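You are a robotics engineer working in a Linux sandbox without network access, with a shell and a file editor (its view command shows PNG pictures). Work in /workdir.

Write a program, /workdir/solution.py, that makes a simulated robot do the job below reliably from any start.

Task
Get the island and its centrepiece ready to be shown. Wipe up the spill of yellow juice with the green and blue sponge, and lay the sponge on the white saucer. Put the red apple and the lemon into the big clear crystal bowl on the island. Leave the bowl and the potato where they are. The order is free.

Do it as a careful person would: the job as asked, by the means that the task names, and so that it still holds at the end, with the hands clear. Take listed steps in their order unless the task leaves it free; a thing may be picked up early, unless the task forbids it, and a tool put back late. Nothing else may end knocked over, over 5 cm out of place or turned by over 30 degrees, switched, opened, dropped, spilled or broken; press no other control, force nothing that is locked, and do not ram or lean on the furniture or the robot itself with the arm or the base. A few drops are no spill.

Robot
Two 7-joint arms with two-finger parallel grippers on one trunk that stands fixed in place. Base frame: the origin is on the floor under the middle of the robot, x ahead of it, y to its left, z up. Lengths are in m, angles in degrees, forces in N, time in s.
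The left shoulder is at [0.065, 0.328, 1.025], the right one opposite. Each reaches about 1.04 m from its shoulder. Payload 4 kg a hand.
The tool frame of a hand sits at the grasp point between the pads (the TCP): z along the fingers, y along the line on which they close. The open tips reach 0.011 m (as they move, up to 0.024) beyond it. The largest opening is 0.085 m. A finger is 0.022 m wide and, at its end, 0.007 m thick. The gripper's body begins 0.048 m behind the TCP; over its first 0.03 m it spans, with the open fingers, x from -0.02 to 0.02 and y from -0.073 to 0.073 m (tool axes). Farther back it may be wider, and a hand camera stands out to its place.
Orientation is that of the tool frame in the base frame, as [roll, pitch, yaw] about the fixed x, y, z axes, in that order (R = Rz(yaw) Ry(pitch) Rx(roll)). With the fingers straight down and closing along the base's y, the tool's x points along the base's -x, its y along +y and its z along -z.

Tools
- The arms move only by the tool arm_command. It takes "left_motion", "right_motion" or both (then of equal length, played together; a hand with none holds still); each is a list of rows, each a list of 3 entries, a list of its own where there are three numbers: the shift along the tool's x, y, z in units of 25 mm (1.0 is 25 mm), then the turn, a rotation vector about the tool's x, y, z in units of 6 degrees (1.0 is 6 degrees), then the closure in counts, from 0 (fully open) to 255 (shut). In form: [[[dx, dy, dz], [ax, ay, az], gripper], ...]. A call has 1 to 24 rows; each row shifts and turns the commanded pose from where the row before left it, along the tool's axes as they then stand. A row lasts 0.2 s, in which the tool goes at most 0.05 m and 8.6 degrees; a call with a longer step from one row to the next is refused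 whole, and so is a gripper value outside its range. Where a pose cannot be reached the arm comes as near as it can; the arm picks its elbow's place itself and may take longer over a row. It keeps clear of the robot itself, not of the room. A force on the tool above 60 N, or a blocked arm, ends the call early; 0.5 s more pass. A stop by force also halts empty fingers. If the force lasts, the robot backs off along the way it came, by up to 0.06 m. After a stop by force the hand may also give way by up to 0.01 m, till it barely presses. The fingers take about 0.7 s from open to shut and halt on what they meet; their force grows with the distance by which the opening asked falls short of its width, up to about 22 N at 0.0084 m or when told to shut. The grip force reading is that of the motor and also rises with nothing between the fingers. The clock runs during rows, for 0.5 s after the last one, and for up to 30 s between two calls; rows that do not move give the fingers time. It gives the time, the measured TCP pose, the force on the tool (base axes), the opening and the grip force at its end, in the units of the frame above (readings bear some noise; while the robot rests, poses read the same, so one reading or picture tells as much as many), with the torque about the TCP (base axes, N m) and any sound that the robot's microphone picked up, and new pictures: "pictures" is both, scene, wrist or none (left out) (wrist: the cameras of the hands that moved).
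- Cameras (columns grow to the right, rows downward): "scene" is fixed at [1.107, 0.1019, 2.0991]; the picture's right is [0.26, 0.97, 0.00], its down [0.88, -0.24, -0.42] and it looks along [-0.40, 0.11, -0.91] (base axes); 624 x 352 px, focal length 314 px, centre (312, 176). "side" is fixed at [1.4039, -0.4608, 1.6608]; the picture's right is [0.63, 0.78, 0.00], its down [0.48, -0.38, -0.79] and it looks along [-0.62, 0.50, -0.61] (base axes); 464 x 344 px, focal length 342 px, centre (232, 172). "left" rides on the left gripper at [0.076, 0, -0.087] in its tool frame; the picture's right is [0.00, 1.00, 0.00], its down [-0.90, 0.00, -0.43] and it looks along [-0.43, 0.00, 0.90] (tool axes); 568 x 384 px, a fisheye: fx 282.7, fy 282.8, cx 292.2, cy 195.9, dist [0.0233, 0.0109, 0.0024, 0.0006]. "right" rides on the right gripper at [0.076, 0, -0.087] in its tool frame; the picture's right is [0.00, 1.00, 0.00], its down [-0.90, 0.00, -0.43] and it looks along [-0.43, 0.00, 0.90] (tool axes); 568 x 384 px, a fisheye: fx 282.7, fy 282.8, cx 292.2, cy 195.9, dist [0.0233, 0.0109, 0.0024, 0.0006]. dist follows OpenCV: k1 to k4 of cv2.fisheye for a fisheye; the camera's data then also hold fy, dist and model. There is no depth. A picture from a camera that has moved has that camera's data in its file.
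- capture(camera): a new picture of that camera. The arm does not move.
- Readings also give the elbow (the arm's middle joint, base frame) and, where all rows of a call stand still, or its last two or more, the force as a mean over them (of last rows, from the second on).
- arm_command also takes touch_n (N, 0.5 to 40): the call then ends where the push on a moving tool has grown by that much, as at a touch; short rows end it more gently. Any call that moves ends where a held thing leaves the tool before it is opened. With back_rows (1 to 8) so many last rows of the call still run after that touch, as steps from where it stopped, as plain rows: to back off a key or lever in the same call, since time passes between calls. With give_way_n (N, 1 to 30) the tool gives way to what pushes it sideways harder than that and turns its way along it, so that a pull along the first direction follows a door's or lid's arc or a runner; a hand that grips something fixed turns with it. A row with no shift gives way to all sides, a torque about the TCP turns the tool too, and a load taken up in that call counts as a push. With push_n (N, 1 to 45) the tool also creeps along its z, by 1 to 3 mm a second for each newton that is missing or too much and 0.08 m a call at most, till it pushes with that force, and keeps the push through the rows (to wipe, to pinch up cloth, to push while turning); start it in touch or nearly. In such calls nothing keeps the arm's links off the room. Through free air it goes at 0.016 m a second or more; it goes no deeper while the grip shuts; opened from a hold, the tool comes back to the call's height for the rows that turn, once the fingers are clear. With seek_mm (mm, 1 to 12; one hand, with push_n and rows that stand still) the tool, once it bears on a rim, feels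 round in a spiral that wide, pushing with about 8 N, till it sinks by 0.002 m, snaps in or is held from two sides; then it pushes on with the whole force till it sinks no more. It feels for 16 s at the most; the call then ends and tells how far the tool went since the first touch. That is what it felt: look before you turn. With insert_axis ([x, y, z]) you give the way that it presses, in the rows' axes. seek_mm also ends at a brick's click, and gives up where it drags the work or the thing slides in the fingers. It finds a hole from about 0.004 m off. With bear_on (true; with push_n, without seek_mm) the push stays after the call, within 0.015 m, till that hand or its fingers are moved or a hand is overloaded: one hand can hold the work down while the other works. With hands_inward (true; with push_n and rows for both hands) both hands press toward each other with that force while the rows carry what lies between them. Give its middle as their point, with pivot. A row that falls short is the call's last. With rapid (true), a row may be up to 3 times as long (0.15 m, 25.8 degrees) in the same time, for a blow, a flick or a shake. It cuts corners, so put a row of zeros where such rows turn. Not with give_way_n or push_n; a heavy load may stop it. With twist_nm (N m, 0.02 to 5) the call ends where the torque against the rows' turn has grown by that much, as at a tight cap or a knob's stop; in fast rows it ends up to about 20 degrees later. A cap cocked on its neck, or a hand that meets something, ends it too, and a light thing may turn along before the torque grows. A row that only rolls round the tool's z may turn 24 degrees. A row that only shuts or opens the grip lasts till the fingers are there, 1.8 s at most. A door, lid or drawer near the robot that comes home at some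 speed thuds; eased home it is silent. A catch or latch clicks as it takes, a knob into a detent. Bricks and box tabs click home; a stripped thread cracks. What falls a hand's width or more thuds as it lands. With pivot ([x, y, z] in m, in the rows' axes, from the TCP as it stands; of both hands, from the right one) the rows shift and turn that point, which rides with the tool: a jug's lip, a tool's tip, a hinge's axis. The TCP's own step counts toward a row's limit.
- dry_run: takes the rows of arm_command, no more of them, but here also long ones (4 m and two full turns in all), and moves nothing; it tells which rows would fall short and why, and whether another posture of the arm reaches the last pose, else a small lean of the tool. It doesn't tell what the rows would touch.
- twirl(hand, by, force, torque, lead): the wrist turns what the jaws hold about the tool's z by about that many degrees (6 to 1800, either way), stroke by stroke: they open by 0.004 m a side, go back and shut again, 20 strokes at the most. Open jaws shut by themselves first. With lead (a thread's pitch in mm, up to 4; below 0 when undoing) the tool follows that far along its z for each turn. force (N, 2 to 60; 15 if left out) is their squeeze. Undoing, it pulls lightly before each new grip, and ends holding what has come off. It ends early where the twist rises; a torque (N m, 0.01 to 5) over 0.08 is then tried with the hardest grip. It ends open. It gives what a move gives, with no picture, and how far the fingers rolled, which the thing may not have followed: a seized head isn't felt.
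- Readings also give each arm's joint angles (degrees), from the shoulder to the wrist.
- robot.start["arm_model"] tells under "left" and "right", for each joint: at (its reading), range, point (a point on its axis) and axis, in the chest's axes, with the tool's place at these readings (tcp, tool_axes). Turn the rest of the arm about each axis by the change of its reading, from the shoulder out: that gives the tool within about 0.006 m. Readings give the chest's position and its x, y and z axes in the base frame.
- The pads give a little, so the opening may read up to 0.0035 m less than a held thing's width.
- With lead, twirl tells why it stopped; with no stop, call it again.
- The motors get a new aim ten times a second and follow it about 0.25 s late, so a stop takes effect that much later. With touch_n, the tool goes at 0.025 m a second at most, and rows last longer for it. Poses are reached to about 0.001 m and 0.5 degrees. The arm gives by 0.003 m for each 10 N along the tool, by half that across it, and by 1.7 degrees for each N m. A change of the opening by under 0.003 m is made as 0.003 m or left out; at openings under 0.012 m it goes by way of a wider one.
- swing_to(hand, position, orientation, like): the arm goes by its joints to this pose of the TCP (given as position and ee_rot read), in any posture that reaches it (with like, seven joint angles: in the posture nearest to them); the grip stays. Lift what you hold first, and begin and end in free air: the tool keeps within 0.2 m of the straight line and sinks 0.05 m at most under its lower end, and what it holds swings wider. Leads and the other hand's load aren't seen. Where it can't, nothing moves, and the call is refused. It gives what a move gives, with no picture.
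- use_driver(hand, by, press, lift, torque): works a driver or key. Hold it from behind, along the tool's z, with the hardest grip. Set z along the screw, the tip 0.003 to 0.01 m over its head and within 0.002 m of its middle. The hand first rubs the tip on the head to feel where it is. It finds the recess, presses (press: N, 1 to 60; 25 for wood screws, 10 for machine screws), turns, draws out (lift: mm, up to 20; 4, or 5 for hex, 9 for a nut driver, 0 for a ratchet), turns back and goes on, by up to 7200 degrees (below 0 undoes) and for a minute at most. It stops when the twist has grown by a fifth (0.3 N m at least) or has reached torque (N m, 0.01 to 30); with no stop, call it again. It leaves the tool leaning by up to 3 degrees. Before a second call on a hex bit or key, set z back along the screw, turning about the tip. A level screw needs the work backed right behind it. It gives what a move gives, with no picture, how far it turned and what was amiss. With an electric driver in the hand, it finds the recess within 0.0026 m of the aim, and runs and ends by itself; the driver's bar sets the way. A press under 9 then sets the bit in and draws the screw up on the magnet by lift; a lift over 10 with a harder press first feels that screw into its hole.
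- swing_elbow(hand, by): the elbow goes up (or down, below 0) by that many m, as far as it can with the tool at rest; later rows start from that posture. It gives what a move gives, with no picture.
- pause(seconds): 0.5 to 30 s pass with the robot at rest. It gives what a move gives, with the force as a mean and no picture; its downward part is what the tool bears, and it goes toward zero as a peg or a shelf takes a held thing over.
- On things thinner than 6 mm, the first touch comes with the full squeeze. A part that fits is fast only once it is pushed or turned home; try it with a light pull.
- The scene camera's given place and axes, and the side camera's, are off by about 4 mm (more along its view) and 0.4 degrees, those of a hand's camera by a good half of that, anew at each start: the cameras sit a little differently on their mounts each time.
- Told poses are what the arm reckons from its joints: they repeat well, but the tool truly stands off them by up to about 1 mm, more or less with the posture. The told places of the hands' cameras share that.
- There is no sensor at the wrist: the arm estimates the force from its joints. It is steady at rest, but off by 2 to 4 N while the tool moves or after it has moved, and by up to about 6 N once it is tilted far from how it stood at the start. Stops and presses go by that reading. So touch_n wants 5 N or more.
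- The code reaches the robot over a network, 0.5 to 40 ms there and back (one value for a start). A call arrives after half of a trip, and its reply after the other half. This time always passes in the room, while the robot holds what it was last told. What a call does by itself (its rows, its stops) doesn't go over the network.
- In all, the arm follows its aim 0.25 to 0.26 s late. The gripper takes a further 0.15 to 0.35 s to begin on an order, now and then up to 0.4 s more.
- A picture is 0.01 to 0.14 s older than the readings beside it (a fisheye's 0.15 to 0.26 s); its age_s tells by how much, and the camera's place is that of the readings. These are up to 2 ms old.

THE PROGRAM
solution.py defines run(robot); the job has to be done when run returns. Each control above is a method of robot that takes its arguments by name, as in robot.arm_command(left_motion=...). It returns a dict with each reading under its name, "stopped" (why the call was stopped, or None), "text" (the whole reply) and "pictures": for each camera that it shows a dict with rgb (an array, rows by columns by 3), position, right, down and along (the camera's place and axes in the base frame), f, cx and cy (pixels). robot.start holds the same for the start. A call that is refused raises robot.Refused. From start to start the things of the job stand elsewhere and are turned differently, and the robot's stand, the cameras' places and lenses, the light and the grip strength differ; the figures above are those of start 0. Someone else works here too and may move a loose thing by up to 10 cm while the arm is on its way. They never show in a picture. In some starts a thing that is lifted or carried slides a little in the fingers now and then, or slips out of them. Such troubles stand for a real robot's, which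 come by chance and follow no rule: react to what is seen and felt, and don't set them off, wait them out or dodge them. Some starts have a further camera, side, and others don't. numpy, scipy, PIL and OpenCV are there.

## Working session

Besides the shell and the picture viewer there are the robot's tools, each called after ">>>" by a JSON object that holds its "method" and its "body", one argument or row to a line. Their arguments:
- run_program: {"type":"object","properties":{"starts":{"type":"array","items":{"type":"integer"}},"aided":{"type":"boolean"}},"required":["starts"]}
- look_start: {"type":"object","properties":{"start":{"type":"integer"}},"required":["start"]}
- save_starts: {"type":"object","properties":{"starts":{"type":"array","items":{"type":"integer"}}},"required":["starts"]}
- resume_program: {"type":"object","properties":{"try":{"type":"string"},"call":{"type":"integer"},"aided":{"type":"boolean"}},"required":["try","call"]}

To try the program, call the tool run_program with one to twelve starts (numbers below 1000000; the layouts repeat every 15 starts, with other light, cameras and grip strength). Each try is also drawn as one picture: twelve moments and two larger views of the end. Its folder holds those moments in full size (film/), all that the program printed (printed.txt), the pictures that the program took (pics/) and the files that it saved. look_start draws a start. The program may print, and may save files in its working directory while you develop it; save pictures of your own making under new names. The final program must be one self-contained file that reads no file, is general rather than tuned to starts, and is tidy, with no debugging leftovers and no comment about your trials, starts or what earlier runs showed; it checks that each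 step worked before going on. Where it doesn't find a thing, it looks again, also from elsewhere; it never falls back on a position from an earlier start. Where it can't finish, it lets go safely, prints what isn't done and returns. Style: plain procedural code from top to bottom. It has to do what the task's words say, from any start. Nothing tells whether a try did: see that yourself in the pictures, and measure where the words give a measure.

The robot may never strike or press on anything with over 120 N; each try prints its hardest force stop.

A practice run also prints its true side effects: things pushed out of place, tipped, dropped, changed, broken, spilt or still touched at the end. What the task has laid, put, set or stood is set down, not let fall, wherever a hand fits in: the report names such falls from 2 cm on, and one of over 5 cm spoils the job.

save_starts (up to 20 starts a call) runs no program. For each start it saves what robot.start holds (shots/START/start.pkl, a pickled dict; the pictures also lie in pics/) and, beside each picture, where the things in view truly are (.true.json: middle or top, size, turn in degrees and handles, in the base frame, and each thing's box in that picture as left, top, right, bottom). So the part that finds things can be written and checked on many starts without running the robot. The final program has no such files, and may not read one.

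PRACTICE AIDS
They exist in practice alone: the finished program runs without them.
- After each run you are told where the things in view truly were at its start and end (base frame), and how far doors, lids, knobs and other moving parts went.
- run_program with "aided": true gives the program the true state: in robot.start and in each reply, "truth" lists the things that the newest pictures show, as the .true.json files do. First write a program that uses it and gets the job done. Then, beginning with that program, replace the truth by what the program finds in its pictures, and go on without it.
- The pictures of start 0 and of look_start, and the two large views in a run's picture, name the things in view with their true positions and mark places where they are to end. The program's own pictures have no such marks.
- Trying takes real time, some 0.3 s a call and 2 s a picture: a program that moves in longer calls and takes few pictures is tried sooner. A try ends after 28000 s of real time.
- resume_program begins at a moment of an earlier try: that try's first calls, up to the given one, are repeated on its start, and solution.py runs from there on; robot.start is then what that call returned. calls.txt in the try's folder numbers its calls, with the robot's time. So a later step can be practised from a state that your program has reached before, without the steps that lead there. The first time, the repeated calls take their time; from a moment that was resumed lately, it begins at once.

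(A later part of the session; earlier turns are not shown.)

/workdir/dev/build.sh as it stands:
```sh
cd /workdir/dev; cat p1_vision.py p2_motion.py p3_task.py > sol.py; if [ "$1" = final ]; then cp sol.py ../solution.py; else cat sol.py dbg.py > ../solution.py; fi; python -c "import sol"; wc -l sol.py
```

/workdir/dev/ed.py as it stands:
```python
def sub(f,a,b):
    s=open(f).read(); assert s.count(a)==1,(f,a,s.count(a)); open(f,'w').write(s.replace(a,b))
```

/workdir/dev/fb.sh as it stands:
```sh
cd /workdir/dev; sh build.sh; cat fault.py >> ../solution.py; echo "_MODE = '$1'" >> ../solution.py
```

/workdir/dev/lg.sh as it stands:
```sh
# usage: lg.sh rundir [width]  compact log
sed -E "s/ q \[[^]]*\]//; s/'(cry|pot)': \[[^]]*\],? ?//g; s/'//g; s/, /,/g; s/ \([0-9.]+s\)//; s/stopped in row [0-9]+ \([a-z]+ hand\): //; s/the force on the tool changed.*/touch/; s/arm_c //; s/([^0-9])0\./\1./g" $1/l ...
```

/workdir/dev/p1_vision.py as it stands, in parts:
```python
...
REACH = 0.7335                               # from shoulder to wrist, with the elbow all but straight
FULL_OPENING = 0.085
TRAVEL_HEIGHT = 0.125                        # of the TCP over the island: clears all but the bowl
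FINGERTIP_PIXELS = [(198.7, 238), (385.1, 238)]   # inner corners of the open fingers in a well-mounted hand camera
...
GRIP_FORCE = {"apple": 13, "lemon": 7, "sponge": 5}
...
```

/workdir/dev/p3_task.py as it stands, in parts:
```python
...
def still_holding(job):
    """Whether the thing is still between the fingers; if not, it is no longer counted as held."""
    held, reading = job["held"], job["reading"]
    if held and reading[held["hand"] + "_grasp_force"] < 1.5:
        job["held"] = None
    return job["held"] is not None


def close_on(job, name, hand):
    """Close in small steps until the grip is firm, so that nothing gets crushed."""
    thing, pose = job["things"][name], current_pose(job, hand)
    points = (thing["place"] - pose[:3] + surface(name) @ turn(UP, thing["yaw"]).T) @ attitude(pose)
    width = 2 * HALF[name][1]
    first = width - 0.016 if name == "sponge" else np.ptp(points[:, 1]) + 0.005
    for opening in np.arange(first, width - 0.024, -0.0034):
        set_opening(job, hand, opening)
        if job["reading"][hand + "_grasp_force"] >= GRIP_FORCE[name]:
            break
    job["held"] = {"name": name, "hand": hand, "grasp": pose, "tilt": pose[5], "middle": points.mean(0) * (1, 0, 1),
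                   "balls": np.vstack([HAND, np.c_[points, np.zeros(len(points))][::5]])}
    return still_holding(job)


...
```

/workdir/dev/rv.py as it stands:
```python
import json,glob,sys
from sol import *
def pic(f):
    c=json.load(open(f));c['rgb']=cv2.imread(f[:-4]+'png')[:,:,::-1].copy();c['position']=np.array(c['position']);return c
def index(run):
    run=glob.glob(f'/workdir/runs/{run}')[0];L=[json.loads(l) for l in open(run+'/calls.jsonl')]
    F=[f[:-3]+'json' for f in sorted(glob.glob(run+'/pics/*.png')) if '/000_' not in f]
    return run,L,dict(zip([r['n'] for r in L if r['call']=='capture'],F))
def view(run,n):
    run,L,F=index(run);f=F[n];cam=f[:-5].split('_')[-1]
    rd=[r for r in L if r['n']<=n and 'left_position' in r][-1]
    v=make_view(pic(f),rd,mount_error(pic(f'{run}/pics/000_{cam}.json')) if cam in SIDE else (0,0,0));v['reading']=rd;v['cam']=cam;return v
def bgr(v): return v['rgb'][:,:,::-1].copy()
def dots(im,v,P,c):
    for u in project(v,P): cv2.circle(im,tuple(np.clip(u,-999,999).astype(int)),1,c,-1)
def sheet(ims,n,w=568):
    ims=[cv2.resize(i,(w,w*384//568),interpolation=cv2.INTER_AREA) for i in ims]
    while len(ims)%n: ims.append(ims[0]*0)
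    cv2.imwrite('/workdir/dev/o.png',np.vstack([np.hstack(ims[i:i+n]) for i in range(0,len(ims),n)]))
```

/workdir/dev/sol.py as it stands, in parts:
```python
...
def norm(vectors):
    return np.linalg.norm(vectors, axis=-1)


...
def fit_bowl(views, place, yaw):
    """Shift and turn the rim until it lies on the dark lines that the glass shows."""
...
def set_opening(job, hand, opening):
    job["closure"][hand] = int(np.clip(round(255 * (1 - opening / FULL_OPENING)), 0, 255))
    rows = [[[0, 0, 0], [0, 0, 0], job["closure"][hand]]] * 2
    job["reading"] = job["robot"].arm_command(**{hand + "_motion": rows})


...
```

```bash
cd /workdir; sh dev/lg.sh runs/014_start146 150| awk '/survey/{c++} c==1' | grep -v "choose_g\|sight \[[as]" | head -50; grep "^  #" runs/014_start144/log.txt | grep " r n" | sed -E 's/F \[[^]]*\]//; s/w 0.*q/q/' | cut -c1-150
```

```text
survey [] -> None
FAULT shift lemon [-.0859,-.0489,.0]
  #4 l n17 g0  t23.5 [.423,.48,1.054] [62.0,.0,.0] F [.2,1.1,.3] w .0851 .1 
  #5 capture left {spo: [.318,-.063,.941],sau: [.459,-.287,.935],app: [.331,.184,.958],lem: [.508,.535,.953]}
    sight [lemon] -> {place: [.5102,.5384,.9535],yaw: 34.6364,base: .0,doubt: .0028}
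  #6 l n9 g0  t26.2 [.511,.538,1.056] [34.0,-.0,.0] F [-2.0,.7,-.3] w .0851 .1 
  #7 capture left {spo: [.318,-.063,.941],sau: [.459,-.287,.935],app: [.331,.184,.958],lem: [.508,.535,.953]}
    sight [lemon] -> {place: [.5119,.5392,.9535],yaw: 37.4562,base: .0,doubt: .0021}
  #8 l n6 g0 T t29.5 [.511,.539,1.005] [37.0,-.0,-.0] F [.5,-.1,1.1] w .0851 .0 
  #9 capture left {spo: [.318,-.063,.941],sau: [.459,-.287,.935],app: [.331,.184,.958],lem: [.508,.535,.953]}
    sight [lemon] -> {place: [.5117,.539,.9535],yaw: 37.25,base: .0,doubt: .0021}
  #10 l n6 g0 T t32.8 [.512,.539,.956] [37.0,-.0,-.0] F [1.4,2.0,1.5] w .0851 .0 
  #11 capture left {spo: [.318,-.063,.941],sau: [.459,-.287,.935],app: [.331,.184,.958],lem: [.508,.535,.953]}
    sight [lemon] -> {place: [.5112,.5385,.9535],yaw: 37.1526,base: .0,doubt: .0029}
reach_round [lemon,left] -> True
  #12 l n2 g67  t34.2 [.512,.539,.956] [37.0,-.0,-.0] F [1.5,1.9,1.6] w .0631 .0 
  #13 l n2 g78  t35.5 [.512,.539,.956] [37.0,-.0,-.0] F [1.5,2.1,1.7] w .0592 .0 
  #14 l n2 g88  t36.5 [.512,.539,.957] [37.0,-.0,.0] F [.9,1.9,4.0] w .0557 15.3 
close_on [lemon,left] -> True
  #15 l n6 g88  t37.6 [.511,.538,1.002] [37.0,-.0,.0] F [.6,.4,.5] w .0572 1.7 STOP the held thing left the tool; the commanded pose is now the measur
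pick_up [lemon] -> True
  #16 l n22 g88  t42.6 [.731,.219,1.235] [-9.0,.0,55.0] F [.9,1.0,-.7] w .0557 .0 
put_in_bowl [] -> False
handle [lemon] -> False
  #17 l n24 g88  t47.9 [.238,.712,1.163] [65.0,-.0,9.0] F [-.4,1.2,.9] w .0557 .0 
  #18 l n7 g88  t49.8 [.125,.704,1.148] [80.0,-.0,-.0] F [.5,1.4,1.3] w .0557 .1 
  #19 capture scene {spo: [.318,-.063,.941],sau: [.459,-.287,.935],app: [.331,.184,.958],lem: [.507,.537,.953]}
find_bowl [] -> {place: [.9977,.1759,.925],yaw: 169.1685,score: .683,doubt: .0074}
    sight [bowl] -> {place: [.9977,.1759,.925],yaw: 169.1685,score: .683,doubt: .0074}
    sight [lemon] -> {place: [.5072,.5306,.9535],yaw: 40.4565,base: .0,doubt: .0078}
  #2 swing r n0 g  t17.5 [0.126, -0.705, 1.15] [-80.0, -0.0, 0.0]  q [-76, 9, 6, 78, -1, 93, 1] 
  #60 arm_c r n24 g0  t147.4 [0.771, -0.47, 1.083] [8.0, -0.0, 45.0]  q [-35, 34, -29, 73, -2, 34, 26] 
  #61 arm_c r n16 g0  t151.1 [0.892, -0.042, 1.054] [46.0, 0.0, 65.0]  q [-9, 62, -51, 50, 1, 25, 48] 
  #63 arm_c r n17 g0  t155.1 [0.457, -0.192, 1.103] [19.0, 0.0, 0.0]  q [6, 16, -18, 79, 5, 86, -5] 
  #64 swing r n0 g  t156.7 [0.457, -0.193, 1.104] [19.0, 0.0, 0.0]  q [18, 15, -1, 79, 0, 87, 0] 
  #65 arm_c r n22 g0  t161.7 [0.811, 0.002, 1.061] [-35.0, 12.0, 65.0]  q [50, 66, 35, 29, 31, 66, -92] 
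  #67 arm_c r n15 g0  t165.6 [0.801, -0.086, 1.055] [32.0, -0.0, 65.0]  q [37, 43, 46, 89, 65, -43, -76] 
  #69 arm_c r n6 g0 T t169.1 [0.829, -0.07, 1.004] [32.0, 0.0, 65.0]  q [36, 50, 44, 84, 60, -43, -74] 
  #71 arm_c r n6 g0 T t172.5 [0.856, -0.051, 0.955] [33.0, 0.0, 65.0]  q [34, 58, 43, 78, 54, -43, -72] 
  #73 arm_c r n2 g123  t174.2 [0.856, -0.051, 0.958] [33.0, 0.0, 65.0]  q [34, 57, 43, 79, 54, -43, -72] 
  #74 arm_c r n6 g123  t175.9 [0.824, -0.072, 1.015] [33.0, 0.0, 65.0]  q [35, 49, 44, 85, 61, -44, -74] 
  #75 arm_c r n18 g123  t180.0 [0.484, -0.052, 1.075] [33.0, -0.0, 10.0]  q [75, 31, 72, 79, 146, -81, -152] 
  #77 arm_c r n9 g123  t182.5 [0.411, -0.1, 1.105] [33.0, 0.0, 0.0]  q [82, 28, 81, 80, 152, -94, -152] 
  #78 arm_c r n16 g123  t187.3 [0.613, -0.012, 0.977] [33.0, -0.0, 65.0]  q [69, 44, 62, 124, 36, -53, -54] 
  #79 arm_c r n7 g123  t189.2 [0.627, -0.004, 0.955] [33.0, 0.0, 65.0]  q [66, 48, 59, 122, 33, -55, -55] 
  #80 arm_c r n24 g123  t194.5 [0.561, 0.004, 0.953] [32.0, -0.0, 66.0]  q [77, 47, 62, 132, 25, -56, -50] 
  #81 arm_c r n15 g123  t198.0 [0.592, 0.049, 0.952] [32.0, 0.0, 65.0]  q [77, 49, 59, 122, 25, -47, -54] 
  #82 arm_c r n4 g123  t199.3 [0.577, 0.04, 0.978] [32.0, -0.0, 65.0]  q [79, 44, 61, 124, 28, -45, -53] 
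  #83 arm_c r n16 g123  t204.8 [0.402, -0.086, 1.106] [36.0, 0.0, -0.0]  q [31, 15, -6, 78, 2, 87, -1] 
  #84 swing r n0 g  t205.7 [0.401, -0.086, 1.105] [36.0, 0.0, -0.0]  q [34, 15, -2, 78, 0, 87, 0] 
  #85 arm_c r n9 g123  t208.0 [0.484, -0.059, 1.075] [33.0, -0.0, 10.0]  q [32, 19, 0, 79, 0, 72, 0] 
  #87 arm_c r n19 g123  t212.4 [0.821, -0.232, 1.074] [7.0, 0.0, 25.0]  q [9, 52, 6, 26, -6, 78, 1] 
  #89 arm_c r n11 g123  t215.5 [0.963, -0.16, 1.034] [11.0, -0.0, 65.0]  q [11, 54, 1, 55, -6, 5, 6] 
  #91 arm_c r n23 g123 T t220.9 [1.007, -0.152, 0.967] [11.0, -0.0, 65.0]  q [10, 66, 0, 42, -6, 6, 6] 
  #92 arm_c r n2 g42  t222.4 [1.006, -0.152, 0.965] [11.0, -0.0, 65.0]  q [10, 66, 0, 43, -6, 6, 6] 
  #93 arm_c r n11 g42  t225.1 [0.931, -0.166, 1.085] [11.0, -0.0, 65.0]  q [11, 47, 1, 62, -6, 6, 5] 
  #95 arm_c r n24 g42  t230.7 [0.454, -0.74, 1.123] [-46.0, 0.0, 25.0]  q [-32, 18, 21, 77, -9, 62, 7] 
  #96 arm_c r n13 g42  t233.8 [0.126, -0.704, 1.147] [-80.0, 0.0, -0.0]  q [-52, 10, 36, 79, -6, 94, 7] 
```

```bash
cd /workdir/dev; python - <<'EOF'
from ed import sub
f='p3_task.py'
sub(f,'''    """Whether the thing is still between the fingers; if not, it is no longer counted as held."""
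    held, reading = job["held"], job["reading"]
    if held and reading[held["hand"] + "_grasp_force"] < 1.5:
        job["held"] = None
    return job["held"] is not None
''','''    """Whether the thing is still between the fingers. A grip that has slackened is tightened by a step."""
    if job["held"]:
        hand, name = job["held"]["hand"], job["held"]["name"]
        if 1 < job["reading"][hand + "_grasp_force"] < 0.65 * GRIP_FORCE[name]:
            set_opening(job, hand, FULL_OPENING * (1 - job["closure"][hand] / 255) - GRIP_STEP)
        if job["reading"][hand + "_grasp_force"] < 1.5:
            job["held"] = None
    return job["held"] is not None
''')
sub(f,'width - 0.024, -0.0034)','width - 0.024, -GRIP_STEP)')
sub('p1_vision.py','FULL_OPENING = 0.085\n','FULL_OPENING, GRIP_STEP = 0.085, 0.0034\n')
EOF
sh fb.sh "noside blind"
```

```text
1023 sol.py
```

>>> {"method": "run_program", "body": {
  "starts": [150,151,153,154,155,157,158,159],
  "aided": true
}}

```text
start 150: the program ran to its end; ended at 244 s after 103 calls; force stops 0; side effects: none; picture: runs/015_start150/film.png
truly, at the start (base frame, m): sponge middle [0.649, 0.157, 0.941]; saucer middle [1.003, -0.112, 0.935], turned 72.0 degrees; apple middle [0.573, 0.298, 0.958], turned -90.0 degrees; crystal bowl middle [0.933, 0.41, 1.07], turned -146.0 degrees; lemon middle [0.354, 0.265, 0.953], turned 66.0 degrees
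truly, at the end (base frame, m): sponge middle [1.003, -0.113, 0.952]; saucer middle [1.003, -0.112, 0.935], turned 72.0 degrees; apple middle [0.9, 0.415, 0.999], turned -62.0 degrees; crystal bowl middle [0.933, 0.41, 1.07], turned -147.0 degrees; lemon middle [0.967, 0.435, 0.99], turned 25.0 degrees
The island is ready.
3 cams blind:apple,saucer L! L A w S

start 151: the program ran to its end; ended at 218 s after 92 calls; force stops 0; side effects: none; picture: runs/015_start151/film.png
truly, at the start (base frame, m): sponge middle [0.289, 0.139, 0.941]; saucer middle [0.303, -0.172, 0.935], turned -16.0 degrees; apple middle [0.424, 0.46, 0.958], turned 157.0 degrees; crystal bowl middle [1.0, 0.18, 1.07], turned 169.0 degrees; lemon middle [0.524, 0.399, 0.953], turned -93.0 degrees; potato middle [0.578, -0.09, 0.951], turned -180.0 degrees
truly, at the end (base frame, m): sponge middle [0.301, -0.173, 0.952]; saucer middle [0.303, -0.172, 0.935], turned -16.0 degrees; apple middle [0.984, 0.147, 0.997], turned 86.0 degrees; crystal bowl middle [1.0, 0.18, 1.07], turned 169.0 degrees; lemon middle [1.042, 0.187, 0.99], turned 125.0 degrees
The island is ready.
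3 cams blind:spill,sponge L A w S

start 153: the program ran to its end; ended at 212 s after 85 calls; force stops 0; side effects: none; picture: runs/015_start153/film.png
truly, at the start (base frame, m): sponge middle [0.501, -0.518, 0.941]; saucer middle [0.325, -0.739, 0.935], turned -162.0 degrees; apple middle [0.267, -0.195, 0.958], turned -64.0 degrees; crystal bowl middle [0.95, -0.37, 1.07], turned 169.0 degrees; lemon middle [0.574, -0.046, 0.953], turned -138.0 degrees; potato middle [0.563, -0.64, 0.951], turned -180.0 degrees
truly, at the end (base frame, m): sponge middle [0.323, -0.733, 0.952]; saucer middle [0.325, -0.739, 0.935], turned -162.0 degrees; apple middle [0.267, -0.195, 0.958], turned -64.0 degrees; crystal bowl middle [0.95, -0.37, 1.07], turned 169.0 degrees; lemon middle [0.574, -0.046, 0.953], turned -138.0 degrees
Not done: the lemon is not in the bowl; the apple is not in the bowl.
3 cams blind:saucer,bowl w S

start 154: the program ran to its end; ended at 201 s after 87 calls; force stops 0; side effects: none; picture: runs/015_start154/film.png
truly, at the start (base frame, m): sponge middle [0.259, -0.345, 0.941]; saucer middle [0.225, -0.817, 0.935], turned -91.0 degrees; apple middle [0.233, -0.203, 0.958], turned -155.0 degrees; crystal bowl middle [0.95, -0.37, 1.07], turned 169.0 degrees; lemon middle [0.431, -0.171, 0.953], turned 53.0 degrees; potato middle [0.533, -0.64, 0.951], turned -180.0 degrees
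truly, at the end (base frame, m): sponge middle [0.226, -0.817, 0.952]; saucer middle [0.225, -0.817, 0.935], turned -91.0 degrees; apple middle [0.924, -0.386, 0.997], turned -91.0 degrees; crystal bowl middle [0.95, -0.37, 1.07], turned 169.0 degrees; lemon middle [0.99, -0.366, 0.989], turned -30.0 degrees
The island is ready.
3 cams blind:spill,lemon L A w S

start 155: the program ran to its end; ended at 308 s after 133 calls; force stops 0; side effects: none; picture: runs/015_start155/film.png
truly, at the start (base frame, m): sponge middle [0.491, -0.107, 0.941]; saucer middle [0.82, -0.346, 0.935], turned 71.0 degrees; apple middle [0.416, 0.033, 0.958], turned -72.0 degrees; crystal bowl middle [0.933, 0.41, 1.07], turned -146.0 degrees; lemon middle [0.478, 0.165, 0.953], turned -32.0 degrees
truly, at the end (base frame, m): sponge middle [0.819, -0.344, 0.952]; saucer middle [0.82, -0.346, 0.935], turned 71.0 degrees; apple middle [0.904, 0.407, 1.001], turned -38.0 degrees; crystal bowl middle [0.934, 0.41, 1.07], turned -146.0 degrees; lemon middle [0.968, 0.429, 0.99], turned 11.0 degrees
The island is ready.
3 cams blind:lemon,saucer L! L A w S

start 157: the program ran to its end; ended at 211 s after 82 calls; force stops 0; side effects: none; picture: runs/015_start157/film.png
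truly, at the start (base frame, m): sponge middle [0.441, -0.109, 0.941]; saucer middle [0.674, -0.287, 0.935], turned -29.0 degrees; apple middle [0.642, 0.28, 0.958], turned 4.0 degrees; crystal bowl middle [1.0, 0.18, 1.07], turned 169.0 degrees; lemon middle [0.416, 0.323, 0.953], turned -149.0 degrees
truly, at the end (base frame, m): sponge middle [0.672, -0.288, 0.952]; saucer middle [0.674, -0.287, 0.935], turned -29.0 degrees; apple middle [0.642, 0.28, 0.958], turned 4.0 degrees; crystal bowl middle [1.0, 0.18, 1.07], turned 169.0 degrees; lemon middle [0.416, 0.323, 0.953], turned -149.0 degrees
Not done: the lemon is not in the bowl; the apple is not in the bowl.
3 cams blind:sponge,bowl w S

start 158: the program ran to its end; ended at 563 s after 240 calls; force stops 0; side effects: none; picture: runs/015_start158/film.png
truly, at the start (base frame, m): sponge middle [0.388, -0.694, 0.941]; saucer middle [0.729, -0.8, 0.935], turned 161.0 degrees; apple middle [0.424, -0.232, 0.958], turned 129.0 degrees; crystal bowl middle [0.95, -0.37, 1.07], turned 169.0 degrees; lemon middle [0.381, -0.052, 0.953], turned -108.0 degrees
truly, at the end (base frame, m): sponge middle [0.728, -0.799, 0.952]; saucer middle [0.729, -0.8, 0.935], turned 161.0 degrees; apple middle [0.937, -0.361, 0.997], turned 78.0 degrees; crystal bowl middle [0.95, -0.37, 1.07], turned 169.0 degrees; lemon middle [1.002, -0.381, 0.996], turned 112.0 degrees
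The island is ready.
3 cams blind:lemon,spill L! L! L! A w S L! L! L

start 159: the program ran to its end; ended at 236 s after 86 calls; force stops 0; side effects: none; picture: runs/015_start159/film.png
truly, at the start (base frame, m): sponge middle [0.857, -0.049, 0.941]; saucer middle [1.007, -0.153, 0.935], turned 102.0 degrees; apple middle [0.298, 0.161, 0.958], turned 92.0 degrees; crystal bowl middle [0.933, 0.41, 1.07], turned -146.0 degrees; lemon middle [0.577, 0.378, 0.953], turned 95.0 degrees
truly, at the end (base frame, m): sponge middle [1.009, -0.152, 0.952]; saucer middle [1.007, -0.153, 0.935], turned 102.0 degrees; apple middle [0.298, 0.161, 0.958], turned 92.0 degrees; crystal bowl middle [0.933, 0.41, 1.07], turned -146.0 degrees; lemon middle [0.577, 0.378, 0.953], turned 95.0 degrees
Not done: the lemon is not in the bowl; the apple is not in the bowl.
3 cams blind:bowl,saucer w S
```

```bash
cd /workdir; for s in 150 155 158; do echo == $s; sh dev/lg.sh runs/015_start$s 175| grep -B9 "handle \[lemon\] -> False" | grep -v "choose_g\|sight \[[as]" | sed -E 's/(spo|sau|app): \[[^]]*\],?//g' | head -60; done
```

```text
== 150
  #13 capture left {lem: [.354,.265,.953]}
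    sight [lemon] -> {place: [.3555,.2682,.9535],yaw: 65.7424,base: .0,doubt: .0027}
reach_round [lemon,left] -> True
  #14 l n2 g67  t39.4 [.356,.269,.956] [66.0,-.0,-.0] F [.2,1.4,2.5] w .0632 .1 
  #15 l n2 g78  t40.5 [.356,.269,.956] [66.0,-.0,-.0] F [.1,1.4,2.5] w .0592 .1 
  #16 l n2 g88  t41.9 [.356,.269,.956] [66.0,-.0,-.0] F [-.9,1.8,5.7] w .0544 17.3 
close_on [lemon,left] -> True
  #17 l n6 g88  t42.8 [.356,.269,.984] [66.0,-.0,-.0] F [-.9,2.2,.5] w .0536 .0 STOP the held thing left the tool; the commanded pose is now the measured one
pick_up [lemon] -> False
handle [lemon] -> False
== 155
    sight [lemon] -> {place: [.4802,.1627,.9535],yaw: 148.1707,base: .0,doubt: .0032}
reach_round [lemon,left] -> True
  #29 l n2 g67  t75.7 [.48,.163,.955] [-31.0,-.0,.0] F [.1,-.1,1.5] w .0632 .2 
  #30 l n2 g77  t76.6 [.48,.163,.955] [-31.0,-.0,.0] F [.2,-.1,1.6] w .0591 .1 
  #31 l n2 g88  t77.6 [.48,.163,.956] [-31.0,-.0,.0] F [.2,-.1,2.3] w .0559 7.1 
close_on [lemon,left] -> True
  #32 l n6 g88  t78.7 [.48,.164,.995] [-31.0,-.0,1.0] F [-.2,-.1,-1.7] w .0556 .0 STOP the held thing left the tool; the commanded pose is now the measured one
pick_up [lemon] -> False
handle [lemon] -> False
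== 158
  #20 capture right {lem: [.381,-.052,.953]}
    sight [lemon] -> {place: [.3809,-.0525,.9535],yaw: 73.7031,base: .0,doubt: .0045}
reach_round [lemon,right] -> True
  #21 r n2 g67  t58.6 [.38,-.053,.956] [73.0,.0,-.0] F [2.1,-.2,.7] w .0632 .1 
  #22 r n2 g77  t60.1 [.38,-.053,.956] [73.0,.0,-.0] F [1.7,-.1,.5] w .0592 .1 
  #23 r n2 g88  t61.0 [.381,-.053,.956] [73.0,.0,-.0] F [1.8,-.4,2.6] w .0539 24.6 
close_on [lemon,right] -> True
  #24 r n6 g88  t62.0 [.381,-.053,.983] [73.0,.0,-.0] F [1.6,.1,.7] w .0583 .0 STOP the held thing left the tool; the commanded pose is now the measured one
pick_up [lemon] -> False
handle [lemon] -> False
--
  #51 capture right {lem: [.38,-.052,.953]}
    sight [lemon] -> {place: [.38,-.0531,.9535],yaw: 73.5972,base: .0,doubt: .0033}
reach_round [lemon,right] -> True
  #52 r n2 g67  t130.6 [.38,-.054,.956] [73.0,-.0,-.0] F [1.8,.2,1.2] w .0632 .1 
  #53 r n2 g77  t132.0 [.38,-.054,.956] [73.0,-.0,-.0] F [2.1,.2,1.6] w .0592 .0 
  #54 r n2 g88  t132.9 [.38,-.053,.957] [73.0,-.0,-.0] F [2.0,.1,3.4] w .0539 24.3 
close_on [lemon,right] -> True
  #55 r n6 g88  t134.0 [.38,-.053,.993] [73.0,-.0,-.0] F [1.0,-.1,-.7] w .0573 .1 STOP the held thing left the tool; the commanded pose is now the measured one
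pick_up [lemon] -> False
handle [lemon] -> False
--
  #82 capture right {lem: [.381,-.053,.953]}
    sight [lemon] -> {place: [.3806,-.0537,.9535],yaw: 72.3272,base: .0,doubt: .0033}
reach_round [lemon,right] -> True
  #83 r n2 g67  t202.4 [.38,-.054,.956] [72.0,-.0,.0] F [1.8,-1.5,2.7] w .0632 .0 
  #84 r n2 g78  t203.5 [.38,-.054,.956] [72.0,-.0,.0] F [1.9,-1.4,2.9] w .0592 .2 
  #85 r n2 g88  t205.0 [.38,-.054,.956] [72.0,-.0,.0] F [1.7,-2.3,5.2] w .0539 22.6 
close_on [lemon,right] -> True
  #86 r n6 g88  t205.6 [.379,-.055,.968] [72.0,-.0,.0] F [2.4,-1.1,1.8] w .0577 .1 STOP the held thing left the tool; the commanded pose is now the measured one
pick_up [lemon] -> False
handle [lemon] -> False
--
  #162 capture right {lem: [.38,-.054,.953]}
    sight [lemon] -> {place: [.3794,-.0541,.9535],yaw: 70.5273,base: .0,doubt: .0032}
reach_round [lemon,right] -> True
  #163 r n2 g67  t382.5 [.379,-.055,.956] [72.0,-.0,-.0] F [1.1,-1.6,.5] w .0632 .1 
  #164 r n2 g77  t383.4 [.379,-.055,.956] [72.0,-.0,-.0] F [1.0,-1.1,.5] w .0592 .1 
  #165 r n2 g87  t384.4 [.379,-.055,.956] [72.0,-.0,-.0] F [1.4,-1.7,2.7] w .0539 24.2 
close_on [lemon,right] -> True
  #166 r n6 g87  t385.2 [.379,-.055,.978] [72.0,.0,.0] F [3.1,-.2,1.0] w .0589 1.0 STOP the held thing left the tool; the commanded pose is now the measured one
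pick_up [lemon] -> False
handle [lemon] -> False
--
  #189 capture right {lem: [.38,-.054,.953]}
    sight [lemon] -> {place: [.3793,-.054,.9535],yaw: 71.7591,base: .0,doubt: .0032}
reach_round [lemon,right] -> True
  #190 r n2 g67  t442.0 [.379,-.055,.955] [71.0,-.0,.0] F [2.5,.5,1.6] w .0629 .1 
  #191 r n2 g78  t443.4 [.379,-.055,.956] [71.0,-.0,.0] F [2.6,.6,1.6] w .0589 .1 
  #192 r n2 g88  t444.4 [.379,-.055,.956] [71.0,-.0,.0] F [2.8,-.2,3.3] w .0539 24.9 
close_on [lemon,right] -> True
  #193 r n6 g88  t445.4 [.379,-.056,.99] [71.0,-.0,.0] F [1.1,.0,.6] w .0577 .1 STOP the held thing left the tool; the commanded pose is now the measured one
pick_up [lemon] -> False
handle [lemon] -> False
```

```bash
cd /workdir/dev; cat > grips.py <<'EOF'
import glob,re,sys
for f in sorted(sum([glob.glob('/workdir/runs/%s/log.txt'%a) for a in sys.argv[2:]],[])):
    on=False;t0=0
    for l in open(f):
        if l.startswith("reach_round ['%s'"%sys.argv[1]) and 'True' in l: on=True;o=f.split('/')[3][2:].replace('_start',':').ljust(6);k=0
        m=re.match(r"  #\d+ \w+ \w n(\d+) g(\d*) T? t([\d.]+).* w ([\d.]+) ([\d.]+)",l)
        if m:
            if on:
                o+=(' g%s/%.1fs'%(m[2],float(m[3])-t0) if m[1]=='2' and k==0 else ' |')+' %.1f %s'%(1000*float(m[4]),m[5])+('!' if 'left the' in l else '')
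                k+=m[1]!='2'
                if k==2: print(o);on=False
            t0=float(m[3])
EOF
python grips.py lemon '011*' '012*' '014*' '015*'; python grips.py apple '012*' '014*' '015*'
```

```text
1:100  g87/1.7s 56.8 1.9 g97/1.8s 55.2 9.5 | 55.2 10.3 | 54.8 9.9
1:101  g87/2.1s 58.4 1.0! g97/1.5s 55.2 8.8 | 55.2 8.2 | 54.8 8.0
1:17   g87/1.4s 56.7 1.4 g97/1.3s 55.6 7.0 | 55.6 6.4 | 55.6 6.1
1:19   g87/1.7s 56.8 1.7 g97/1.1s 55.2 10.6 | 55.2 10.4 | 55.2 10.2
1:22   g87/1.6s 56.8 1.0 g97/1.3s 55.4 6.9 g107/1.2s 54.5 15.0 | 54.5 14.7 | 54.5 14.8
1:29   g87/1.6s 56.8 1.9 g97/1.3s 55.1 10.7 | 54.7 10.7 | 54.7 10.7
1:34   g87/1.6s 57.2 1.8 g97/1.1s 55.7 8.8 | 55.7 8.0 | 55.7 7.8
1:9    g87/1.5s 56.8 1.6 g97/2.0s 55.1 9.7 | 55.1 9.9 | 55.1 9.3
2:102  g87/1.6s 56.8 2.1 g97/1.3s 55.7 9.4 | 55.7 9.3 | 55.7 9.8
2:103  g87/1.5s 57.1 1.0 g97/1.4s 55.9 7.3 | 55.9 6.9 | 55.7 6.3
2:104  g87/1.8s 56.7 2.0 g97/1.3s 54.8 10.2 | 54.8 10.6 | 54.8 10.7
2:104  g87/1.7s 56.4 0.3 g97/1.4s 53.7 5.5 g107/1.2s 52.4 14.8 | 52.4 15.1 | 52.4 14.6
2:105  g87/1.7s 57.2 1.8 g97/1.3s 55.4 9.3 | 55.4 9.2 | 55.4 8.6
2:106  g87/1.8s 57.3 1.5 g97/1.3s 55.5 8.9 | 55.5 9.2 | 55.3 8.5
2:107  g87/1.7s 56.8 1.9 g97/1.8s 55.6 9.7 | 55.6 9.2 | 55.6 9.3
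2:108  g87/1.5s 57.2 1.8 g97/1.8s 55.6 7.8 | 55.6 7.3 | 55.6 6.7
2:109  g87/1.7s 56.7 1.8 g97/1.8s 55.6 10.6 | 55.3 9.8 | 55.6 10.3
2:110  g87/1.5s 57.2 1.8 g97/1.2s 55.6 6.3 g107/1.3s 54.8 11.0 | 54.8 11.1 | 54.8 11.4
2:111  g87/1.4s 56.8 2.2 g97/1.8s 55.2 10.7 | 55.2 9.8 | 55.2 9.8
2:112  g87/1.7s 57.1 1.1 g97/1.2s 55.6 6.5 g107/1.1s 54.7 13.6 | 54.7 12.9 | 54.4 13.4
2:113  g87/1.8s 56.8 1.8 g97/1.7s 55.2 9.9 | 55.2 10.2 | 55.2 9.7
4:135  g67/1.5s 63.2 0.1 g77/0.9s 59.2 0.3 g88/1.4s 56.0 4.4 g98/1.2s 55.1 9.8 | 55.1 10.4 | 55.1 9.9
4:136  g67/1.5s 63.3 0.1 g77/0.9s 59.3 0.1 g87/1.4s 56.0 8.5 | 56.8 2.0 | 56.8 2.3
4:138  g66/1.6s 63.2 0.0 g77/1.0s 59.2 0.0 g87/0.9s 56.8 1.6 g97/1.1s 55.2 11.0 | 55.2 10.6 | 55.2 10.6
4:139  g67/1.7s 63.1 0.1 g78/1.3s 59.2 0.1 g88/1.4s 56.3 4.4 g98/1.4s 55.7 8.7 | 55.7 9.0 | 55.2 7.2
4:141  g66/1.7s 63.2 0.1 g77/1.5s 59.2 0.0 g87/1.4s 56.8 1.8 g97/1.4s 55.7 8.0 | 55.7 8.8 | 55.7 8.8
4:144  g66/1.6s 63.3 0.1 g76/0.9s 60.5 0.0 g86/0.9s 56.8 1.7 g97/1.1s 55.2 7.3 | 55.2 7.4 | 55.2 7.6
4:146  g67/1.4s 63.1 0.0 g78/1.3s 59.2 0.0 g88/1.0s 55.7 15.3 | 57.2 1.7! | 55.7 0.0
4:146  g67/1.6s 63.1 0.0 g78/1.1s 59.2 0.2 g88/1.4s 65.6 0.5 g98/1.3s 55.2 9.4 | 55.2 8.7 | 55.2 8.7
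4:148  g67/1.5s 63.2 0.1 g77/1.4s 59.2 0.1 g87/0.9s 57.2 1.4 g98/1.1s 55.6 7.7 | 55.6 7.5 | 55.6 6.5
5:150  g67/1.4s 63.2 0.1 g78/1.1s 59.2 0.1 g88/1.4s 54.4 17.3 | 53.6 0.0! | 56.4 0.0
5:150  g67/1.4s 63.2 0.2 g77/1.4s 59.2 0.0 g88/1.4s 64.8 0.0 g98/2.0s 55.3 8.4 | 55.3 8.8 | 55.3 9.1
5:151  g67/2.1s 63.4 0.0 g77/1.4s 59.1 0.2 g87/0.9s 57.1 2.1 g97/1.8s 55.4 6.6 g107/1.4s 54.5 16.3 | 54.1 16.4 | 54.1 15.7
5:154  g67/1.5s 63.3 0.2 g77/0.9s 59.2 0.0 g87/1.4s 57.2 1.5 g98/1.4s 55.5 8.1 | 55.2 8.2 | 55.2 8.4
5:155  g67/1.5s 63.2 0.2 g77/0.9s 59.1 0.1 g88/1.0s 55.9 7.1 | 55.6 0.0! | 55.6 0.0
5:155  g67/1.5s 63.2 0.0 g77/0.9s 59.1 0.0 g88/1.0s 55.9 6.6 g98/1.4s 55.6 7.2 | 55.6 6.7 | 55.6 6.6
5:158  g67/1.4s 63.2 0.1 g77/1.5s 59.2 0.1 g88/0.9s 53.9 24.6 | 58.3 0.0! | 55.2 0.1
5:158  g67/1.5s 63.2 0.1 g77/1.4s 59.2 0.0 g88/0.9s 53.9 24.3 | 57.3 0.1! | 57.3 0.0
5:158  g67/1.7s 63.2 0.0 g78/1.1s 59.2 0.2 g88/1.5s 53.9 22.6 | 57.7 0.1! | 54.2 0.0
5:158  g67/1.7s 63.2 0.1 g77/0.9s 59.2 0.1 g87/1.0s 53.9 24.2 | 58.9 1.0! | 56.1 0.1
5:158  g67/1.6s 62.9 0.1 g78/1.4s 58.9 0.1 g88/1.0s 53.9 24.9 | 57.7 0.1! | 57.7 0.1
5:158  g67/1.5s 63.2 0.0 g77/0.9s 59.2 0.1 g87/1.4s 60.1 0.1 g97/1.9s 55.2 9.9 | 55.2 10.5 | 55.2 9.2
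2:102  g39/1.5s 72.5 0.7 g49/1.3s 71.9 10.0 g59/1.8s 71.9 19.2 | 71.9 18.5 | 71.6 17.8
2:103  g39/1.5s 73.2 2.1 g49/1.4s 72.7 9.0 g59/1.1s 72.5 16.7 | 72.5 16.5 | 72.5 15.8
2:104  g39/1.5s 73.7 3.9 g49/1.3s 72.9 20.5 | 72.9 20.4 | 72.9 20.9
2:105  g39/1.4s 73.4 3.9 g49/1.1s 73.1 14.7 | 73.1 13.8 | 73.1 13.9
2:106  g39/1.5s 72.5 0.7 g49/0.9s 71.5 8.9 g59/1.6s 71.2 17.5 | 71.2 18.3 | 71.2 17.8
2:107  g39/1.4s 73.3 2.5 g49/1.4s 72.4 17.3 | 72.4 17.7 | 72.4 17.1
2:108  g39/1.5s 74.5 3.6 g49/1.9s 73.7 14.4 | 73.7 13.9 | 72.1 10.7
2:109  g39/1.5s 74.5 10.1 g49/1.9s 73.8 24.8 | 73.8 24.8 | 73.8 24.2
2:110  g39/1.5s 72.9 1.4 g49/1.4s 72.4 6.2 g59/1.6s 72.1 10.9 g70/1.0s 72.1 19.0 | 72.1 18.8 | 72.1 18.9
2:111  g39/1.5s 73.2 2.9 g49/1.3s 72.4 20.7 | 72.4 20.5 | 72.4 20.3
2:112  g39/1.5s 74.0 4.3 g49/1.1s 73.6 12.1 g59/1.7s 73.6 17.5 | 73.6 18.0 | 73.6 17.4
2:113  g39/1.5s 72.8 1.7 g49/1.3s 72.4 16.8 | 72.4 16.2 | 72.4 16.5
4:135  g19/1.5s 79.2 0.1 g30/1.1s 75.1 0.5 g40/1.4s 73.7 8.3 g50/1.2s 73.1 16.5 | 73.1 16.1 | 73.1 16.8
4:136  g19/1.5s 79.2 0.1 g30/1.1s 75.2 0.0 g40/0.9s 72.8 1.4 g50/1.3s 72.4 14.0 | 72.4 13.7 | 71.6 13.1
4:138  g18/1.4s 79.2 0.1 g28/0.9s 76.4 0.1 g38/1.0s 74.0 5.6 g49/1.1s 73.6 18.8 | 73.6 18.3 | 73.6 18.6
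4:139  g18/1.4s 79.2 0.0 g28/1.5s 76.3 0.3 g38/1.4s 74.8 5.3 g49/1.3s 73.9 14.9 | 74.4 15.0 | 73.9 15.1
4:141  g19/1.3s 78.7 0.0 g29/1.4s 76.0 0.1 g39/1.5s 72.3 2.0 g49/1.3s 72.0 9.4 g59/1.2s 71.5 21.6 | 71.5 21.0 | 71.5 21.7
4:144  g19/1.4s 79.1 0.3 g29/1.4s 75.2 0.0 g39/0.9s 72.5 0.6 g49/1.4s 71.5 9.2 g60/1.3s 71.5 19.2 | 71.5 19.8 | 71.5 20.0
4:146  g19/1.2s 79.2 0.1 g29/0.9s 75.2 0.0 g40/1.4s 73.3 3.2 g50/1.4s 72.8 14.5 | 72.8 14.4 | 72.8 14.4
4:148  g19/1.6s 79.2 0.0 g30/1.4s 75.2 0.0 g40/1.4s 73.2 1.8 g50/1.1s 72.8 10.2 g60/1.8s 72.4 13.8 | 72.4 14.5 | 72.4 14.2
5:150  g18/1.6s 79.2 0.1 g28/0.9s 76.3 0.1 g38/1.5s 73.6 2.6 g49/1.8s 73.3 11.9 g59/1.0s 73.3 22.1 | 72.8 21.2 | 72.8 21.9
5:151  g19/1.4s 78.9 0.1 g29/0.9s 75.9 0.2 g40/1.4s 73.3 2.7 g50/1.3s 72.3 13.3 | 72.3 13.6 | 72.3 12.9
5:154  g18/1.3s 79.2 0.0 g28/0.9s 76.5 0.0 g38/0.9s 73.2 2.3 g49/1.4s 72.8 11.6 g59/1.6s 72.8 16.9 | 72.8 17.0 | 72.4 16.9
5:155  g18/1.5s 78.8 0.1 g29/1.4s 75.9 0.0 g39/0.9s 72.4 1.5 g49/1.2s 72.1 7.8 g59/1.1s 72.1 12.3 g69/1.0s 71.6 21.3 | 71.3 19.4 | 71.3 19.5
5:158  g19/1.5s 79.0 0.1 g29/0.9s 75.3 0.0 g39/1.4s 72.8 1.0 g49/1.4s 71.9 15.6 | 71.9 15.6 | 71.6 15.1
```

```bash
cd /workdir/dev; python grips.py sponge '012*' '013*' '015*'; cd ..; for s in 153 157 159; do echo == $s; sh dev/lg.sh runs/015_start$s 130| awk '/survey/{exit} {print}' | grep -v "sight\|spill" | sed -E 's/(spo|sau|app|lem): \[[^]]*\],?//g; s/ F .*//' | grep "capture" | tr '\n' ' '; done; cd dev; python - <<'EOF'
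from rv import *
ims=[]
for run,b,y in(('015_start153',(.95,-.37),169),('015_start157',(1,.18),169),('015_start159',(.933,.41),34)):
    R,L,F=index(run)
    for n in list(F)[1:11]:
        v=view(run,n);f=fit_bowl([v],b,y);print(run,n,v['cam'],'%.2f'%f['score'],int(1000*norm(f['place'][:2]-b)),end=' | ')
        if f['score']>.12 and norm(f['place'][:2]-b)<.02: ims.append(bgr(v))
    print()
sheet(ims[:6],3,400)
EOF
```

```text
2:102  g123/2.1s 46.1 6.4 | 45.2 5.2 | 45.2 5.3
2:103  g123/1.8s 46.1 5.8 | 45.6 4.2 | 45.6 4.6
2:104  g123/1.8s 45.9 7.0 | 44.8 5.0 | 44.8 5.6
2:105  g123/1.6s 46.1 5.9 | 45.7 5.1 | 45.7 4.9
2:106  g123/1.9s 45.5 6.1 | 45.2 4.9 | 45.2 5.4
2:107  g123/1.6s 46.1 6.9 | 45.2 4.9 | 45.2 5.2
2:108  g123/1.9s 45.9 7.2 | 45.1 5.0 | 45.1 5.0
2:109  g123/1.9s 44.8 7.7 | 44.1 5.1 | 44.1 5.3
2:110  g123/1.7s 46.4 5.7 | 45.6 4.5 | 45.6 4.7
2:111  g123/2.1s 44.8 7.0 | 44.4 5.5 | 44.4 5.2
2:112  g123/1.7s 46.4 5.6 | 46.1 4.9 | 46.1 4.8
2:113  g123/1.9s 44.0 6.1 | 43.6 4.0 | 43.6 4.8
3:120  g123/1.7s 46.0 6.3 | 45.6 4.9 | 69.6 0.0
3:120  g123/1.8s 47.2 7.4 | 46.4 5.3 | 46.4 5.5
3:121  g123/1.7s 46.4 7.1 | 46.0 4.8 | 68.8 0.1
3:121  g123/1.9s 46.4 5.7 | 45.6 4.2 | 45.6 4.3
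3:122  g123/1.9s 47.1 6.5 | 46.5 5.6 | 46.5 5.0
3:122  g123/1.5s 46.7 6.7 | 46.5 5.2 | 46.5 5.0
3:123  g123/1.7s 45.6 7.0 | 45.2 5.2 | 69.2 0.0
3:123  g123/1.8s 43.2 7.4 | 42.8 5.5 | 42.8 5.2
3:124  g123/1.8s 44.0 8.1 | 45.6 5.1 | 45.6 5.1
3:124  g123/2.4s 45.2 6.7 | 45.6 5.3 | 45.6 5.7
3:125  g123/1.7s 46.4 6.0 | 45.6 4.5 | 45.6 4.5
3:125  g123/1.7s 46.0 5.8 | 45.6 4.7 | 45.6 4.1
3:127  g123/1.6s 46.4 6.0 | 46.1 4.7 | 46.1 4.7
3:127  g123/1.6s 46.4 6.4 | 46.1 4.6 | 46.1 5.0
3:129  g123/1.9s 46.0 6.5 | 45.6 5.0 | 45.6 5.0
3:129  g123/1.7s 45.6 6.7 | 45.2 4.9 | 45.2 5.1
5:150  g123/2.4s 45.6 7.1 | 46.1 5.6 | 46.1 5.9
5:151  g123/1.8s 45.9 5.8 | 45.5 5.0 | 45.5 4.7
5:153  g123/1.8s 46.5 6.3 | 45.9 4.9 | 45.9 4.7
5:154  g123/1.6s 46.7 6.6 | 46.0 4.8 | 46.0 4.6
5:155  g123/1.9s 46.7 5.7 | 46.4 4.1 | 46.4 4.3
5:157  g123/2.6s 46.0 6.4 | 44.5 5.3 | 44.5 5.4
5:158  g123/2.4s 45.6 6.1 | 45.3 4.4 | 45.3 4.4
5:159  g123/1.7s 46.8 6.7 | 46.3 5.5 | 46.3 5.2
== 153
  #3 capture scene {}   #5 capture left {}   #7 capture left {}   #9 capture left {}   #13 capture left {}   #15 capture left {}   #18 capture right {}   #20 capture right {}   #22 capture right {}   #26 capture right {}   #28 capture right {} == 157
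  #3 capture scene {}   #5 capture left {}   #7 capture left {}   #9 capture left {}   #13 capture left {}   #15 capture left {}   #18 capture right {}   #20 capture right {}   #22 capture right {}   #26 capture right {}   #28 capture right {} == 159
  #3 capture scene {}   #5 capture left {}   #7 capture left {}   #9 capture left {}   #13 capture left {}   #15 capture left {}   #18 capture right {}   #20 capture right {}   #22 capture right {}   #26 capture right {}   #28 capture right {} 015_start153 5 left 0.00 56 | 015_start153 7 left 0.00 56 | 015_start153 9 left 0.00 56 | 015_start153 13 left 0.00 56 | 015_start153 15 left 0.00 56 | 015_start153 18 right 0.00 56 | 015_start153 20 right 0.03 27 | 015_start153 22 right 0.00 56 | 015_start153 26 right 0.00 56 | 015_start153 28 right 0.00 56 | 
015_start157 5 left 0.00 56 | 015_start157 7 left 0.02 57 | 015_start157 9 left 0.05 255 | 015_start157 13 left 0.00 56 | 015_start157 15 left 0.00 56 | 015_start157 18 right 0.00 56 | 015_start157 20 right 0.00 56 | 015_start157 22 right 0.00 56 | 015_start157 26 right 0.00 56 | 015_start157 28 right 0.00 56 | 
015_start159 5 left 0.00 56 | 015_start159 7 left 0.03 58 | 015_start159 9 left 0.00 56 | 015_start159 13 left 0.00 56 | 015_start159 15 left 0.00 56 | 015_start159 18 right 0.00 56 | 015_start159 20 right 0.00 56 | 015_start159 22 right 0.00 56 | 015_start159 26 right 0.00 56 | 015_start159 28 right 0.00 56 | Traceback (most recent call last):
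  File "<stdin>", line 9, in <module>
  File "/workdir/dev/rv.py", line 19, in sheet
    cv2.imwrite('/workdir/dev/o.png',np.vstack([np.hstack(ims[i:i+n]) for i in range(0,len(ims),n)]))
                                     ~~~~~~~~~^^^^^^^^^^^^^^^^^^^^^^^^^^^^^^^^^^^^^^^^^^^^^^^^^^^^^^
    return _nx.concatenate(arrs, 0, dtype=dtype, casting=casting)
           ~~~~~~~~~~~~~~~^^^^^^^^^^^^^^^^^^^^^^^^^^^^^^^^^^^^^^^
ValueError: need at least one array to concatenate
```

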